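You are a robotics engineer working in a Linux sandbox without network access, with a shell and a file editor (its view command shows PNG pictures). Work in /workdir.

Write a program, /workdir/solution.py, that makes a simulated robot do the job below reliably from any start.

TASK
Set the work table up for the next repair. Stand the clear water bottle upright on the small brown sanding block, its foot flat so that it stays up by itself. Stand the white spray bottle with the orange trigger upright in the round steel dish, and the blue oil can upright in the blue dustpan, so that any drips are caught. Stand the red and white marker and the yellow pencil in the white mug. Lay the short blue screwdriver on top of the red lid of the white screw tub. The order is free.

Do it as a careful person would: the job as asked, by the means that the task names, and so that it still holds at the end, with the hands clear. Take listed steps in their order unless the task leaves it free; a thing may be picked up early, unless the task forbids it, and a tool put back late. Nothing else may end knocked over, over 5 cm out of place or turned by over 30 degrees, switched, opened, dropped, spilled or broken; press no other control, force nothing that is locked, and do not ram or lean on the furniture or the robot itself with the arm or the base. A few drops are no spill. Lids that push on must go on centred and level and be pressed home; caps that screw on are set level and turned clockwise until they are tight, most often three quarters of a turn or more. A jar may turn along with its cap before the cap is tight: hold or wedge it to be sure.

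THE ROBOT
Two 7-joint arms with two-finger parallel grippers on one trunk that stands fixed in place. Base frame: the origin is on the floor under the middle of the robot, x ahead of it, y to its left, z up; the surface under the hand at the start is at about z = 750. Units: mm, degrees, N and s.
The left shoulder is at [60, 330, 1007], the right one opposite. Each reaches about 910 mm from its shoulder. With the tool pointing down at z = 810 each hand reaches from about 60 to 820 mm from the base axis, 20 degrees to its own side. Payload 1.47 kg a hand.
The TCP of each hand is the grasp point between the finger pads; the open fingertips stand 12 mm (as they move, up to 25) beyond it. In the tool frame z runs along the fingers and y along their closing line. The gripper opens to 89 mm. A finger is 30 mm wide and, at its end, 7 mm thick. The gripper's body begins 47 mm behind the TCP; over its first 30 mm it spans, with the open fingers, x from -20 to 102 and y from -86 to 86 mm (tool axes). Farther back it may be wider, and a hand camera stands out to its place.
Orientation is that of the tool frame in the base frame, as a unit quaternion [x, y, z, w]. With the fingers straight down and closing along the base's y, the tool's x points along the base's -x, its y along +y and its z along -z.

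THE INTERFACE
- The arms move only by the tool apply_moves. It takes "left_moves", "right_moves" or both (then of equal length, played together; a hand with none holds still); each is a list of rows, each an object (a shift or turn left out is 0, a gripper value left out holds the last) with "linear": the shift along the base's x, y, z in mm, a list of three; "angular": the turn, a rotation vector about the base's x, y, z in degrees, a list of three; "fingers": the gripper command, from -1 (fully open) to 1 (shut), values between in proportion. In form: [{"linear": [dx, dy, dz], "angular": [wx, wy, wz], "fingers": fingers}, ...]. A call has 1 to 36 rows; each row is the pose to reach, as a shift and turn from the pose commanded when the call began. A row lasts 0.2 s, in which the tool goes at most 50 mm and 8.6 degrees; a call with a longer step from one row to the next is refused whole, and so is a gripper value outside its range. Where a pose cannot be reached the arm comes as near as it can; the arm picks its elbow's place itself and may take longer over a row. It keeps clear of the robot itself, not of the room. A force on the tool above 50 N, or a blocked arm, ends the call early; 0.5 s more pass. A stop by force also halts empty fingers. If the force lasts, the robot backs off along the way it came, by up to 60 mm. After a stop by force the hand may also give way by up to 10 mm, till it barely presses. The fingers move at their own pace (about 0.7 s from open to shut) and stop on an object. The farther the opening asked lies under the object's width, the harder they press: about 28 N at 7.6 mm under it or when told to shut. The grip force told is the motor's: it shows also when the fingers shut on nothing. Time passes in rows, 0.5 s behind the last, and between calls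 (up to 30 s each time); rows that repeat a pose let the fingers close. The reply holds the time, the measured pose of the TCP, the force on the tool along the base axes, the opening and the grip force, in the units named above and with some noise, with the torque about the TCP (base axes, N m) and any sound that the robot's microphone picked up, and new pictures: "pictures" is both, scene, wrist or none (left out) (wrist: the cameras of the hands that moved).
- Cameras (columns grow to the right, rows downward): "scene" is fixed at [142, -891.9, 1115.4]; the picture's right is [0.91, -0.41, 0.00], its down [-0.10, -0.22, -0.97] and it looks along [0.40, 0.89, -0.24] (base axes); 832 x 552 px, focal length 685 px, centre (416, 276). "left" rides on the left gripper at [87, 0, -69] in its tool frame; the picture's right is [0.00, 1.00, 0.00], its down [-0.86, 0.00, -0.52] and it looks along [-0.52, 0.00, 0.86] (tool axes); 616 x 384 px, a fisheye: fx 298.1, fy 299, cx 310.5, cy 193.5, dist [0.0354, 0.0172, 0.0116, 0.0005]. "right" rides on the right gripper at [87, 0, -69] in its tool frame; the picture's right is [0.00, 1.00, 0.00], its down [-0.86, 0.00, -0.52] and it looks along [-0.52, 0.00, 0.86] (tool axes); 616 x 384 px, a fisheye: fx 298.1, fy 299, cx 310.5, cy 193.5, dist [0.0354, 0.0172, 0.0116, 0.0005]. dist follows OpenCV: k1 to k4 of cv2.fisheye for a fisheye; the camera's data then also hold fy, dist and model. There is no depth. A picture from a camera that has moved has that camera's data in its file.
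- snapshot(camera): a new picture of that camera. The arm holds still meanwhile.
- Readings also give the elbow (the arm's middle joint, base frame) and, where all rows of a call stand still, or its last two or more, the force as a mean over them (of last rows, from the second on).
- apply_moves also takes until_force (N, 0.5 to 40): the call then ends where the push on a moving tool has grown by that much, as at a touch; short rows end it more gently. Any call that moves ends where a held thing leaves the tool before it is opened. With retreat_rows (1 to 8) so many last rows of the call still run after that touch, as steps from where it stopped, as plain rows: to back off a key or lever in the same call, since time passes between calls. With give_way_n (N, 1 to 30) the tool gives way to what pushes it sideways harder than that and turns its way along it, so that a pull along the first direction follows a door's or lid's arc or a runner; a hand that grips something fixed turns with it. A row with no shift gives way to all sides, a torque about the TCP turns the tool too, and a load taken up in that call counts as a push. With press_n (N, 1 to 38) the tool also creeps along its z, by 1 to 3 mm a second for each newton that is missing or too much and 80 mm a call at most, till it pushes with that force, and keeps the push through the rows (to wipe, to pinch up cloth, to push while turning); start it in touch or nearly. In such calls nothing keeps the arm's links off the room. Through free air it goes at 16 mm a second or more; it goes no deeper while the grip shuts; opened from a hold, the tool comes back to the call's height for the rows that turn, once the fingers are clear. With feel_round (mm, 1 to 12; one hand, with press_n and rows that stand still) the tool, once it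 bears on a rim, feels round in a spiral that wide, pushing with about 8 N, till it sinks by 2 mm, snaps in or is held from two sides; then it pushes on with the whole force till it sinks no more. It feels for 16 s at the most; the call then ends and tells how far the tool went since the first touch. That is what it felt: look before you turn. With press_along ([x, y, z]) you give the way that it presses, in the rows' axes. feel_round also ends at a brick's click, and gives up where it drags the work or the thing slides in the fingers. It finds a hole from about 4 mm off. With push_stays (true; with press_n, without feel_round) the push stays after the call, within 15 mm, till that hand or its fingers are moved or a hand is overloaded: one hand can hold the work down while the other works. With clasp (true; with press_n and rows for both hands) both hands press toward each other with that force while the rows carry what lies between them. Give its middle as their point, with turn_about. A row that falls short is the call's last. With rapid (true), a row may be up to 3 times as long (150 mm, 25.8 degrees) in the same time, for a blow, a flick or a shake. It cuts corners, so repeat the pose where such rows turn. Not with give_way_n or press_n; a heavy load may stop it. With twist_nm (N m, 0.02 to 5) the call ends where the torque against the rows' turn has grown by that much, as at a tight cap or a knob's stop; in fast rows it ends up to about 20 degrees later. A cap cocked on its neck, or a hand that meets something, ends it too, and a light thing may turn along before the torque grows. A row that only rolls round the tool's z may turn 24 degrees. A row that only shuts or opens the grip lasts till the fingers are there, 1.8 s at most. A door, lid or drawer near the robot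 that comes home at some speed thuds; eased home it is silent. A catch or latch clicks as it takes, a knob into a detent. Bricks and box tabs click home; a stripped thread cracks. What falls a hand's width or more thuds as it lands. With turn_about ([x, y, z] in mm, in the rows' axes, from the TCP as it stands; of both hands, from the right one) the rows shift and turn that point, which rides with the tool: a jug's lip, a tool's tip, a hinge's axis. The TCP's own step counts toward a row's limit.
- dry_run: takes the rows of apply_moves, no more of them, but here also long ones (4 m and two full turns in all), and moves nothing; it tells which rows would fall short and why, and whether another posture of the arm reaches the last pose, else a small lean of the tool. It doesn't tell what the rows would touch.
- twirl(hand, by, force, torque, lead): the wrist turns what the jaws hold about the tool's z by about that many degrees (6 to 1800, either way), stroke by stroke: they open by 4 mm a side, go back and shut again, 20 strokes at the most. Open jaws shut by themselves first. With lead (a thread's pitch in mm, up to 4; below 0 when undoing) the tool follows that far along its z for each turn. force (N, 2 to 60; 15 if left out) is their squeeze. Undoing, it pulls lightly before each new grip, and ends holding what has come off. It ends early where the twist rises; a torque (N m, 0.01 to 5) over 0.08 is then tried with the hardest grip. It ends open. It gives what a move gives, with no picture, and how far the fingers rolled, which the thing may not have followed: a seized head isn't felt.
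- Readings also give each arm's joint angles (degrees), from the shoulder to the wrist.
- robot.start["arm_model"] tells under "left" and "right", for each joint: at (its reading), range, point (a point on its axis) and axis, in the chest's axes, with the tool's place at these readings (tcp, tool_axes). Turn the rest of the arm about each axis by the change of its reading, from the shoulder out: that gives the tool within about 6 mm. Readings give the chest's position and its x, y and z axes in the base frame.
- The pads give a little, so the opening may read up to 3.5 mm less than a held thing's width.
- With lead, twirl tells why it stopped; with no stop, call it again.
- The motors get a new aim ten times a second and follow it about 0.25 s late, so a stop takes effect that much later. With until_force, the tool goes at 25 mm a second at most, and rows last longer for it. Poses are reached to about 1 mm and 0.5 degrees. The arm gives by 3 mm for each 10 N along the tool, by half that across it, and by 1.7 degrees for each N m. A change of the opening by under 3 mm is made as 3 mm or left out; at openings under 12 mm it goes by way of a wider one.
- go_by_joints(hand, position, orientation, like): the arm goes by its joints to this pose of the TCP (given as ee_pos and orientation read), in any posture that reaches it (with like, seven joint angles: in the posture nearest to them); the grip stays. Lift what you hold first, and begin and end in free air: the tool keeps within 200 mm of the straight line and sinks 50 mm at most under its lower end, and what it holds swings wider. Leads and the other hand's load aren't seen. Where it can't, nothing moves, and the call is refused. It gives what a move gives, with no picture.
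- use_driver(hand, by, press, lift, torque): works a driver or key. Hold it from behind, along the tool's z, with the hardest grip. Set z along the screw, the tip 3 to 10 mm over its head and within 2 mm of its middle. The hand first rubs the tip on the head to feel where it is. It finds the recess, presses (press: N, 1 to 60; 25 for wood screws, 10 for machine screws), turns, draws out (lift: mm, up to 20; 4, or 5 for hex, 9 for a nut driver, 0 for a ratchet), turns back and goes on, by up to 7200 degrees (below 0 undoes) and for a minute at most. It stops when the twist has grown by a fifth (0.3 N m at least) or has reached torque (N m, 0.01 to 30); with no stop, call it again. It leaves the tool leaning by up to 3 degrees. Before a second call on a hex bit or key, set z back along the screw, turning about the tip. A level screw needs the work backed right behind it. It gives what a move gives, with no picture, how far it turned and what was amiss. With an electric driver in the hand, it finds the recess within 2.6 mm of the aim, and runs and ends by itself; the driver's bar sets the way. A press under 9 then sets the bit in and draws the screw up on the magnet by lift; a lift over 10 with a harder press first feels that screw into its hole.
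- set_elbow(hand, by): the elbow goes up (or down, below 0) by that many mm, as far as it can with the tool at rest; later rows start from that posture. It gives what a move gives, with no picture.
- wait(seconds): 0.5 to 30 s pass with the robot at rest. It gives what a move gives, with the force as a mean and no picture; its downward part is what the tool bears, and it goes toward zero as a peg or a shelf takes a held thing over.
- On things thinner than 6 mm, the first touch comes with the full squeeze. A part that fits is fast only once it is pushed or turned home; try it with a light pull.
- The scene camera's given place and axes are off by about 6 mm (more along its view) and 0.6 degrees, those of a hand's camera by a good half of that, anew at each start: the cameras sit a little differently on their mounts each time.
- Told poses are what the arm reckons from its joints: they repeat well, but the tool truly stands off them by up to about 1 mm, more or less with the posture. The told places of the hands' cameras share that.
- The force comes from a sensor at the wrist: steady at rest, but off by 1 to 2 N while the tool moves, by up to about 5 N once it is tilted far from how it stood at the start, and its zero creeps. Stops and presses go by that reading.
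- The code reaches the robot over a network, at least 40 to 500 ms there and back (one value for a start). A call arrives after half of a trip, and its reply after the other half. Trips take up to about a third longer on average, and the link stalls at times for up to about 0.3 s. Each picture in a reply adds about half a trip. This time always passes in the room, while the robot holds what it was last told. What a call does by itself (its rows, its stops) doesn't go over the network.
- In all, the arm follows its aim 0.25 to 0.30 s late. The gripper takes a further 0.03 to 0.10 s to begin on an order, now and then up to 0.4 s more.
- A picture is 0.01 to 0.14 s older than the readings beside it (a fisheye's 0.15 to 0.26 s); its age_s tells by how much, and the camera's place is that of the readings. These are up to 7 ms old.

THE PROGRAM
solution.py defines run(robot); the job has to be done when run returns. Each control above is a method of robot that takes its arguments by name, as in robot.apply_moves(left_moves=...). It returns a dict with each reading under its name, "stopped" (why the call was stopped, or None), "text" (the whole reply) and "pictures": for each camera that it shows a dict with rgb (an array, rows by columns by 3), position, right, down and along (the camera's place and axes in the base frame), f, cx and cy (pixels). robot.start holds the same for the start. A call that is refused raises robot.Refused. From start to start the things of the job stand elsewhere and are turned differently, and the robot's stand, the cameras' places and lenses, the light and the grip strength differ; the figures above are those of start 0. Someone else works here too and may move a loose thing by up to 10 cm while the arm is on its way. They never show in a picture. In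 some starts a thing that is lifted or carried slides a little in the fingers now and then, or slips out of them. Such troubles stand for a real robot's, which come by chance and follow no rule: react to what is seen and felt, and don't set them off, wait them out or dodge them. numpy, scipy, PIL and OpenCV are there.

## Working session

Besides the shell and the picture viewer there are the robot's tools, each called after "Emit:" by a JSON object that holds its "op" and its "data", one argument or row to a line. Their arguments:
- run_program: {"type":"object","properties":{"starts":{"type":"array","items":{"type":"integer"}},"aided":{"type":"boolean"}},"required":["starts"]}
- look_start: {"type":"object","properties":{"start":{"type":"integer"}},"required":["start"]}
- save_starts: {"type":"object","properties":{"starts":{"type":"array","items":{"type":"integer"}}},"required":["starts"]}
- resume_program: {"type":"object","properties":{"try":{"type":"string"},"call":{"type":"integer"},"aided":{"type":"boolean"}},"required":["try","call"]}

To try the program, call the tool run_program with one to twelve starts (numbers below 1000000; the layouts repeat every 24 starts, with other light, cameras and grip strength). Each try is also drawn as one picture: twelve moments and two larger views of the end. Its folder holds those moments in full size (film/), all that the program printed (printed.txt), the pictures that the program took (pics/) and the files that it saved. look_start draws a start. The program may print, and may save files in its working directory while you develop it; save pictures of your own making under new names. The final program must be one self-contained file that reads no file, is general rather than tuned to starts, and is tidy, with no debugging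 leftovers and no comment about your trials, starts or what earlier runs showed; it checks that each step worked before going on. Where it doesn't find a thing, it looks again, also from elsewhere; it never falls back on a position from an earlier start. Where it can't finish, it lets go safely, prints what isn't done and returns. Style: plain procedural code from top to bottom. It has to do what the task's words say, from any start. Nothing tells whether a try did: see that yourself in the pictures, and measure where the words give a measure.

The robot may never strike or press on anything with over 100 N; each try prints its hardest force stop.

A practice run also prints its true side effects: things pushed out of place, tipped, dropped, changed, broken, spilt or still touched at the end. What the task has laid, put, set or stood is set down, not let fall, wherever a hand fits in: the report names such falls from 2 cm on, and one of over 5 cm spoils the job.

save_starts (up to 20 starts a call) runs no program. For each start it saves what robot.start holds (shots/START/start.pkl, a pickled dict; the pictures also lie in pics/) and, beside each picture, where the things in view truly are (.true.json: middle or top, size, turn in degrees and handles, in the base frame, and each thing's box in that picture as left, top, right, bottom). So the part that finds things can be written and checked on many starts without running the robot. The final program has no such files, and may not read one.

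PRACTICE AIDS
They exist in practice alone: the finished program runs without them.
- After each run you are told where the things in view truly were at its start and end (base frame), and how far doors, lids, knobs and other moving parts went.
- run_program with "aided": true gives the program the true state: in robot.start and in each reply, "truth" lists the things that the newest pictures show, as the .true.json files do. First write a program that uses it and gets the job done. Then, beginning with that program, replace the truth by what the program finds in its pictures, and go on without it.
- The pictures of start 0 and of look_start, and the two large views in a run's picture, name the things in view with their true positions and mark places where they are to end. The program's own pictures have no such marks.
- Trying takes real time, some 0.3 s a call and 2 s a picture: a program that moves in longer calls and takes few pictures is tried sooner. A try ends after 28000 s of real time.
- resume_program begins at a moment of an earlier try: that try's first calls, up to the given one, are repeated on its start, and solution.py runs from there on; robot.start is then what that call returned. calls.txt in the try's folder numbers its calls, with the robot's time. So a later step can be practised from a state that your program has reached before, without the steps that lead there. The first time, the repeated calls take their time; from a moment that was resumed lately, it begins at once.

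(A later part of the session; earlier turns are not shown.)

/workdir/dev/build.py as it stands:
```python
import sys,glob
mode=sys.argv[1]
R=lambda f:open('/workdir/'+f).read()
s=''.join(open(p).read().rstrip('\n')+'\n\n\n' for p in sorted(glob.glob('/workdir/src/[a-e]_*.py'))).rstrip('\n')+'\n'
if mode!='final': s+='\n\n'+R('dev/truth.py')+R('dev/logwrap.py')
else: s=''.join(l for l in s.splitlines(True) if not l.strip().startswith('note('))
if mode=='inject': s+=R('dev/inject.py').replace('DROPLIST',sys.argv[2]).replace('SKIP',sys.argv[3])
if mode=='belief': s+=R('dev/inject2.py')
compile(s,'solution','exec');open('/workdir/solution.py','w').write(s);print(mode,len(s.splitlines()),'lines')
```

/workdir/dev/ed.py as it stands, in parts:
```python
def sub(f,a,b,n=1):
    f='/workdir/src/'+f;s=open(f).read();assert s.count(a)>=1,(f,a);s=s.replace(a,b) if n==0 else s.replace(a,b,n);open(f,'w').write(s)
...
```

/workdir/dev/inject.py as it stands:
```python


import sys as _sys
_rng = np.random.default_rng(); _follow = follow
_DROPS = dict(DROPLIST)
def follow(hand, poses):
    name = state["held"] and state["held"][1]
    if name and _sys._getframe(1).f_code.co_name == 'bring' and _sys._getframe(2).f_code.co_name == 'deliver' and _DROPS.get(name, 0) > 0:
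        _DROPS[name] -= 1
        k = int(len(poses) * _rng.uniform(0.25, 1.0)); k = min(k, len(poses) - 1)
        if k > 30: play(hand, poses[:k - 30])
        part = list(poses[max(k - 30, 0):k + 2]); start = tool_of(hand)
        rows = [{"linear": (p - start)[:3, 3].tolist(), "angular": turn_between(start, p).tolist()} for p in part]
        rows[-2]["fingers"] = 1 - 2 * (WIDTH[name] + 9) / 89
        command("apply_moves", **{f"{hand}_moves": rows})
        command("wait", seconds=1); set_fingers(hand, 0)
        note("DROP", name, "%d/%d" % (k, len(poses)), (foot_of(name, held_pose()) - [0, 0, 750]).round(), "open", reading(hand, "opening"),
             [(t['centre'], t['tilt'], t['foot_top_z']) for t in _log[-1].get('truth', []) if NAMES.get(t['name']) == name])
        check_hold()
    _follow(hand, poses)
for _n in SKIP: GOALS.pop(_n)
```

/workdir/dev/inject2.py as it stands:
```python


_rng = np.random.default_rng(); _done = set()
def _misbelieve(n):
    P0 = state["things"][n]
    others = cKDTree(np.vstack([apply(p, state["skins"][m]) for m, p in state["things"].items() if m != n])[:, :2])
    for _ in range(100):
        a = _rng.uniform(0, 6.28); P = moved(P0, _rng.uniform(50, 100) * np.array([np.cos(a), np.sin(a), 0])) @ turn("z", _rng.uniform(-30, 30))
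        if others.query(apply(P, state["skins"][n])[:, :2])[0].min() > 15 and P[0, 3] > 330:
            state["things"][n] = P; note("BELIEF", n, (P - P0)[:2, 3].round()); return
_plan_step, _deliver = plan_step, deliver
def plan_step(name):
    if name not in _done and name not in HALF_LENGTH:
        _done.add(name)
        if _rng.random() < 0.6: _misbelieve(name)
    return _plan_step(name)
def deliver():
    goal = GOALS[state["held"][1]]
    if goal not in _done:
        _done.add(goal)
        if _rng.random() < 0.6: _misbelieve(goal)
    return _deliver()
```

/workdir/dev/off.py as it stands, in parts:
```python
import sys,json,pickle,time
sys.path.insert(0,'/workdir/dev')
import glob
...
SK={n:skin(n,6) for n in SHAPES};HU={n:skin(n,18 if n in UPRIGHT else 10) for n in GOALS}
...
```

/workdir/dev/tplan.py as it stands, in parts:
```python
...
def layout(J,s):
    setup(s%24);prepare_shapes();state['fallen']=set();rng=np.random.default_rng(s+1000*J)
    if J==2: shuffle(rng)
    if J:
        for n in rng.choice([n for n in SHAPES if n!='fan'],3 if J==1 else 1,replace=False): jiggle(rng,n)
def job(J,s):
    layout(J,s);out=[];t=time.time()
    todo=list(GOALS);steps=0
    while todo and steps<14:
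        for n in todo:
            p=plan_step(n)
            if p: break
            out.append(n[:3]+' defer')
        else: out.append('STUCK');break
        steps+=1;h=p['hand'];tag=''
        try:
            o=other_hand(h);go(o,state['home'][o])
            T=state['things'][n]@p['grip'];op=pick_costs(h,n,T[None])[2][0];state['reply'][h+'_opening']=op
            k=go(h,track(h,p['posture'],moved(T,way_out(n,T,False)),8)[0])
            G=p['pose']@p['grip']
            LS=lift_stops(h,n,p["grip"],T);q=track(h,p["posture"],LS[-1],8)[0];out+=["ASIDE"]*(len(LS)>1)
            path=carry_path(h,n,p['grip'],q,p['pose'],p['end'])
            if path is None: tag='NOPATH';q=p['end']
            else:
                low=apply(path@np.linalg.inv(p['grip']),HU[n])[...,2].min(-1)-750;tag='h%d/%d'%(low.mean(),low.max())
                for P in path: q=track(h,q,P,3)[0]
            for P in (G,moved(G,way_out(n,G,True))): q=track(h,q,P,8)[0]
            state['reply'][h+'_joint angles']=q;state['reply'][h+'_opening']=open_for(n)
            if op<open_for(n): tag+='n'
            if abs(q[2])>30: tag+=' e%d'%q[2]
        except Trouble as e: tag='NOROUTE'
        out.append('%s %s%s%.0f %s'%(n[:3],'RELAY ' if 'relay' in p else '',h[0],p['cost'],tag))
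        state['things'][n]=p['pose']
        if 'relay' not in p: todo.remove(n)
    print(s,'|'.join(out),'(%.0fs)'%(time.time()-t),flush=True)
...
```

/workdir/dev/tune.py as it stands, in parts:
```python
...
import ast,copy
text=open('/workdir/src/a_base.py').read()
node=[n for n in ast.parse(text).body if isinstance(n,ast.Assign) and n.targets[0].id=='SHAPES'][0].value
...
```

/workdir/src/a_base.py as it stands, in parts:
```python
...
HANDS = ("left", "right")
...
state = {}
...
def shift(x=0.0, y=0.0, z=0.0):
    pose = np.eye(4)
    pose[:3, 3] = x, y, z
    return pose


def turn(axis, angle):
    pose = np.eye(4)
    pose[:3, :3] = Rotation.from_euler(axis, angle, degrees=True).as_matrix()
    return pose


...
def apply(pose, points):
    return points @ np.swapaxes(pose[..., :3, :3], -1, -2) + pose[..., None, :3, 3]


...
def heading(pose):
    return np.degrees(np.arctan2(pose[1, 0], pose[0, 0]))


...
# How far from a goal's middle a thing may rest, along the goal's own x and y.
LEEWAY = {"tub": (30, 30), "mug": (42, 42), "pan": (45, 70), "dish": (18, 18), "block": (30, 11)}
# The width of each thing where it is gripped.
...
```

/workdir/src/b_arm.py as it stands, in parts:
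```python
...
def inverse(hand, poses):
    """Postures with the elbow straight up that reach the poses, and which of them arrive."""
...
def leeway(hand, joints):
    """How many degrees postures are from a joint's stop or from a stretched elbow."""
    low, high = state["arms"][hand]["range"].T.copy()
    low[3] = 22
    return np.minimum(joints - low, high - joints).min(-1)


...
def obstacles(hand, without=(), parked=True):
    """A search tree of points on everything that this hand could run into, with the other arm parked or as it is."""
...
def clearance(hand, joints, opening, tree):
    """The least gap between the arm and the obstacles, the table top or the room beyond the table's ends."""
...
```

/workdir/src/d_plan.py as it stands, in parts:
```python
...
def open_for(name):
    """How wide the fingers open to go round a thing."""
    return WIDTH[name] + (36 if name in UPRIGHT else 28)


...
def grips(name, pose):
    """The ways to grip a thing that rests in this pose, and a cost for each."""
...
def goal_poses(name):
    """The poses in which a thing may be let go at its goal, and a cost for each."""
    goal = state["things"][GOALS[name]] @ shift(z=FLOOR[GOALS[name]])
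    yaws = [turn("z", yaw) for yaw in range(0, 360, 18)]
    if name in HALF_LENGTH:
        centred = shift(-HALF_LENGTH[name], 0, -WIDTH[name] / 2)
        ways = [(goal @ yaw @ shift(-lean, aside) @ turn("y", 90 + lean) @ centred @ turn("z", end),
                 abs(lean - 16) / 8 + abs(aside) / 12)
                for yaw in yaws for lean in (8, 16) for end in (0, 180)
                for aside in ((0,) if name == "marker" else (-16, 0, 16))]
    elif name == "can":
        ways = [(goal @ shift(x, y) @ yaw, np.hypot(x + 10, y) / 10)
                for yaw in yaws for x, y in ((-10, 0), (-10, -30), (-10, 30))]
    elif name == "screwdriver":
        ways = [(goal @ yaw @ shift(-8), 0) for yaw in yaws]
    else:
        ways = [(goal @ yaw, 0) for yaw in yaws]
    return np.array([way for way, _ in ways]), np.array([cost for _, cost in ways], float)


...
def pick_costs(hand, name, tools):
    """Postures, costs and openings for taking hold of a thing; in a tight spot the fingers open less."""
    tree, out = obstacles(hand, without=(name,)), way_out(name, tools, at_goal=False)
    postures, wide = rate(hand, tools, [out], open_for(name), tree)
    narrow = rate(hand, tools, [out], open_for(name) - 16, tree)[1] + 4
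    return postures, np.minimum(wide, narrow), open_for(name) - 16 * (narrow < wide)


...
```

View /workdir/runs/015_start209/film.png

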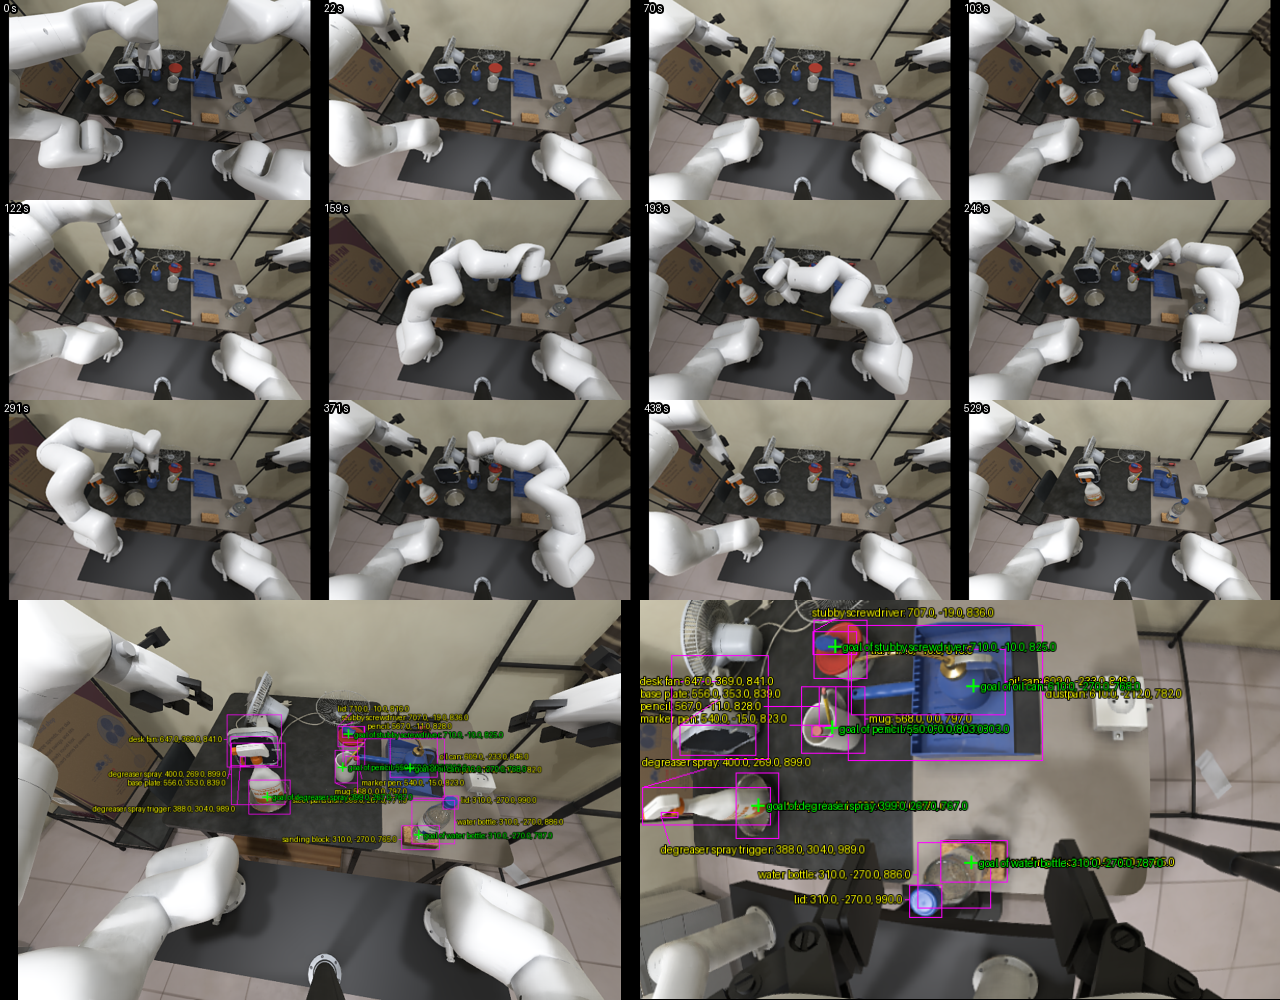

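```bash
cd /workdir/dev; cat > /tmp/e.py <<'E'
import sys; sys.path.insert(0,'/workdir/dev')
from ed import *
sub('d_plan.py','''        ways = [(goal @ shift(x, y) @ yaw, np.hypot(x + 10, y) / 10)
                for yaw in yaws for x, y in ((-10, 0), (-10, -30), (-10, 30))]
''','''        # Turned across the pan, the can has its spout over the pan's floor too.
        ways = [(goal @ shift(-11) @ turn("z", across + skew) @ shift(30), abs(skew) / 30)
                for across in (-90, 90) for skew in range(-50, 51, 10)]
''')
sub('a_base.py','"pan": (45, 70)','"pan": (55, 75)')
E
python /tmp/e.py; export OMP_NUM_THREADS=1; (python tplan.py 0 $(seq 0 11) > /tmp/p0.txt 2>&1 &  python tplan.py 0 $(seq 12 23) > /tmp/p1.txt 2>&1; wait); cat /tmp/p0.txt /tmp/p1.txt | grep -o "^[0-9]* \|can [^|]*\|STUCK\|NO[A-Z]*\|([0-9]*s)" | tr '\n' ' ' | sed 's/s) /s)\n/g'
```

```text
0  can RELAY l5 h29/30 can r2 h63/84 (17s)
1  can r12 h47/84 (23s)
2  can r7 h44/65 (11s)
3  can l6 h79/119 (8s)
4  can l3 h73/120 e31 (18s)
5  can RELAY l4 h29/30 can r3 h47/83 (11s)
6  can RELAY l7 h40/65 can r2 h57/84 (15s)
7  can l6 h87/120 e54 (8s)
8  can RELAY l5 h29/30 can r3 h53/84 (11s)
9  can r5 h50/84 (12s)
10  can r4 h34/47 (7s)
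11  can l9 h42/48 (8s)
12  can r3 h68/119 (7s)
13  can RELAY l4 h29/30 can r4 h71/120 (10s)
14  can l12 h106/192 e31 (8s)
15  can r3 h83/120 (10s)
16  can RELAY l7 h29/30 can r2 h48/84 (12s)
17  can RELAY l4 h29/30 can r3 h82/137 (14s)
18  can RELAY l7 h29/30 can r3 h43/66 (11s)
19  can RELAY l6 h29/30 can r2 h30/33 (12s)
20  can l7 h84/191 e34 (13s)
21  can r8 h103/191 (9s)
22  can r5 h33/47 (19s)
23  can r3 h54/84 (13s)
```

```bash
cd /workdir/dev; export OMP_NUM_THREADS=1; sed 's/todo=list(GOALS)/todo=["screwdriver","can","marker","pencil","spray","bottle"]/' tplan.py > tplan2.py; (python tplan2.py 0 $(seq 0 11) > /tmp/q0.txt 2>&1 &  python tplan2.py 0 $(seq 12 23) > /tmp/q1.txt 2>&1; wait); cat > summ.py <<'E'
import re,sys,collections,numpy as np
for fs in sys.argv[1:]:
    D=collections.defaultdict(list);R=collections.Counter();bad=0
    for f in fs.split(','):
        for l in open(f):
            bad+=('STUCK' in l or 'NO' in l)
            for n,r,c,a,b in re.findall(r'(\w{3}) (RELAY )?[lr](\d+) h(\d+)/(\d+)',l):
                R[n]+=bool(r);D[n].append((int(c),int(a),int(b)))
    print(fs,'bad',bad,{n:(R[n],np.mean(v,0).round().tolist(),int(np.max(v,0)[0]),int(sum(x[2]>140 for x in v))) for n,v in D.items() if n in('can','mar','pen')})
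E
python summ.py /tmp/p0.txt,/tmp/p1.txt /tmp/q0.txt,/tmp/q1.txt
```

```text
/tmp/p0.txt,/tmp/p1.txt bad 0 {'mar': (2, [11.0, 77.0, 127.0], 25, 0), 'pen': (4, [19.0, 81.0, 139.0], 22, 18), 'can': (9, [5.0, 53.0, 82.0], 12, 3)}
/tmp/q0.txt,/tmp/q1.txt bad 0 {'can': (9, [5.0, 50.0, 75.0], 12, 0), 'mar': (2, [11.0, 75.0, 125.0], 25, 0), 'pen': (3, [17.0, 86.0, 145.0], 26, 23)}
```

```bash
cd /workdir/dev; export OMP_NUM_THREADS=1; (timeout 560 python tplan.py 2 $(seq 0 19) > /tmp/r0.txt 2>&1 &  timeout 560 python tplan.py 2 $(seq 20 39) > /tmp/r1.txt 2>&1; wait); python summ.py /tmp/r0.txt,/tmp/r1.txt; cat /tmp/r0.txt /tmp/r1.txt | wc -l; grep -h "STUCK\|NO\|defer\|Error" /tmp/r0.txt /tmp/r1.txt
```

```text
/tmp/r0.txt,/tmp/r1.txt bad 2 {'mar': (6, [11.0, 75.0, 121.0], 24, 0), 'pen': (5, [19.0, 88.0, 143.0], 28, 31), 'can': (11, [4.0, 53.0, 82.0], 11, 5)}
40
10 scr defer|mar r8 h101/130|scr defer|pen r25 h117/156|scr defer|can RELAY l6 h29/30|scr defer|can l6 h56/101|scr defer|spr l0 h57/65|scr defer|bot r1 h46/59|scr defer|STUCK (67s)
15 scr l11 h76/103|mar l8 h73/130|pen RELAY r23 h53/66|pen l15 h90/156|can defer|spr l1 h50/65|can defer|bot r0 h46/59|can defer|STUCK (27s)
25 scr defer|mar l24 h69/132|scr defer|pen r22 h92/155|scr defer|can RELAY l4 h50/66|scr RELAY r29 h74/101|scr l20 h96/119|can r2 h46/66|spr l1 h53/66|bot r0 h46/59 (68s)
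```

```bash
cd /workdir/dev; cat > /tmp/a.py <<'E'
import sys; sys.path.insert(0,'/workdir/dev')
from tplan import *
ims=[]
for s,n in((10,'screwdriver'),(15,'can')):
    layout(2,s);im=np.full((700,700,3),255,np.uint8)
    for m,P in state['things'].items():
        for p in apply(P,SK[m]): cv2.circle(im,(int(350-(p[1]-100)*.55),int(700-(p[0]-150)*.55-100)),1,(255,0,0) if m==n else (60,60,60),-1)
    ims.append(im[150:650])
    ways,costs=grips(n,state['things'][n])
    for h in HANDS:
        tools=state['things'][n]@ways;j,ok=inverse(h,tools);ok&=leeway(h,j)>8;tree=obstacles(h,without=(n,))
        c=clearance(h,j,open_for(n)-16,tree)
        print(s,h,ok.sum(),np.sort(c[ok])[::-1][:6].round(),np.sort(pick_costs(h,n,tools)[1])[:3], state['things'][n][:3,3],heading(state['things'][n]))
cv2.imwrite('o.png',np.hstack(ims)[:,:,::-1])
E
OMP_NUM_THREADS=1 python /tmp/a.py
```

```text
10 left 108 [ 1.  1. -0. -0. -0. -0.] [inf inf inf] [463.6  67.1 750. ] 35.53969451025312
10 right 72 [ 1.  1. -0. -0. -0. -0.] [inf inf inf] [463.6  67.1 750. ] 35.53969451025312
15 left 3 [60. 60. 60.] [inf inf inf] [756.  215.6 750. ] -45.646364817249484
15 right 0 [] [inf inf inf] [756.  215.6 750. ] -45.646364817249484
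```

View /workdir/dev/o.png

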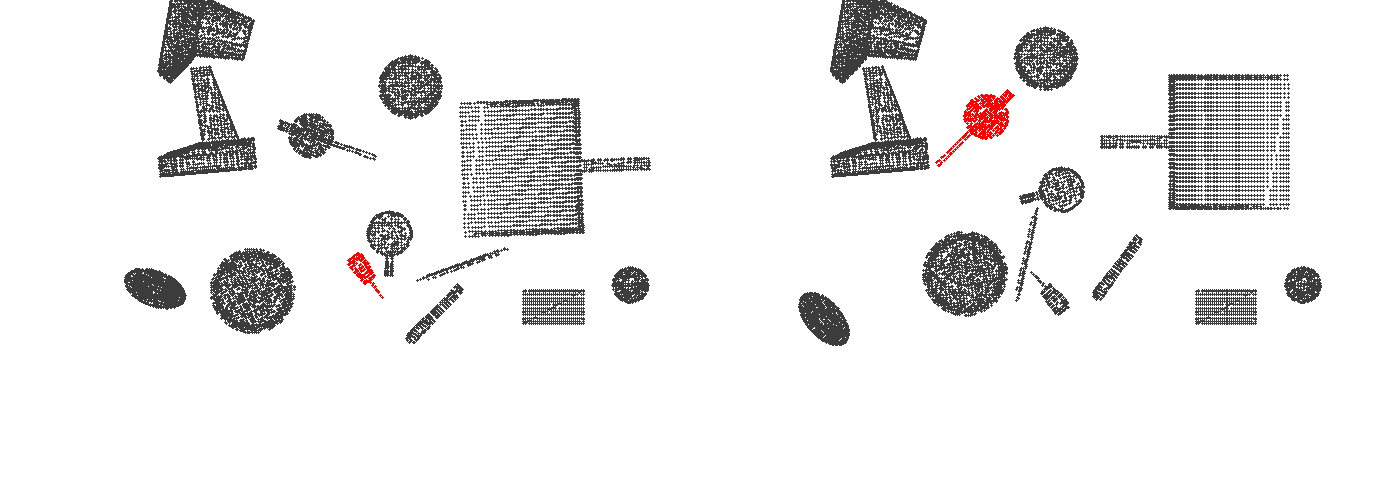

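```bash
cd /workdir/dev; python build.py final; cp ../solution.py /tmp/final_v2.py
```

```text
final 1391 lines
```

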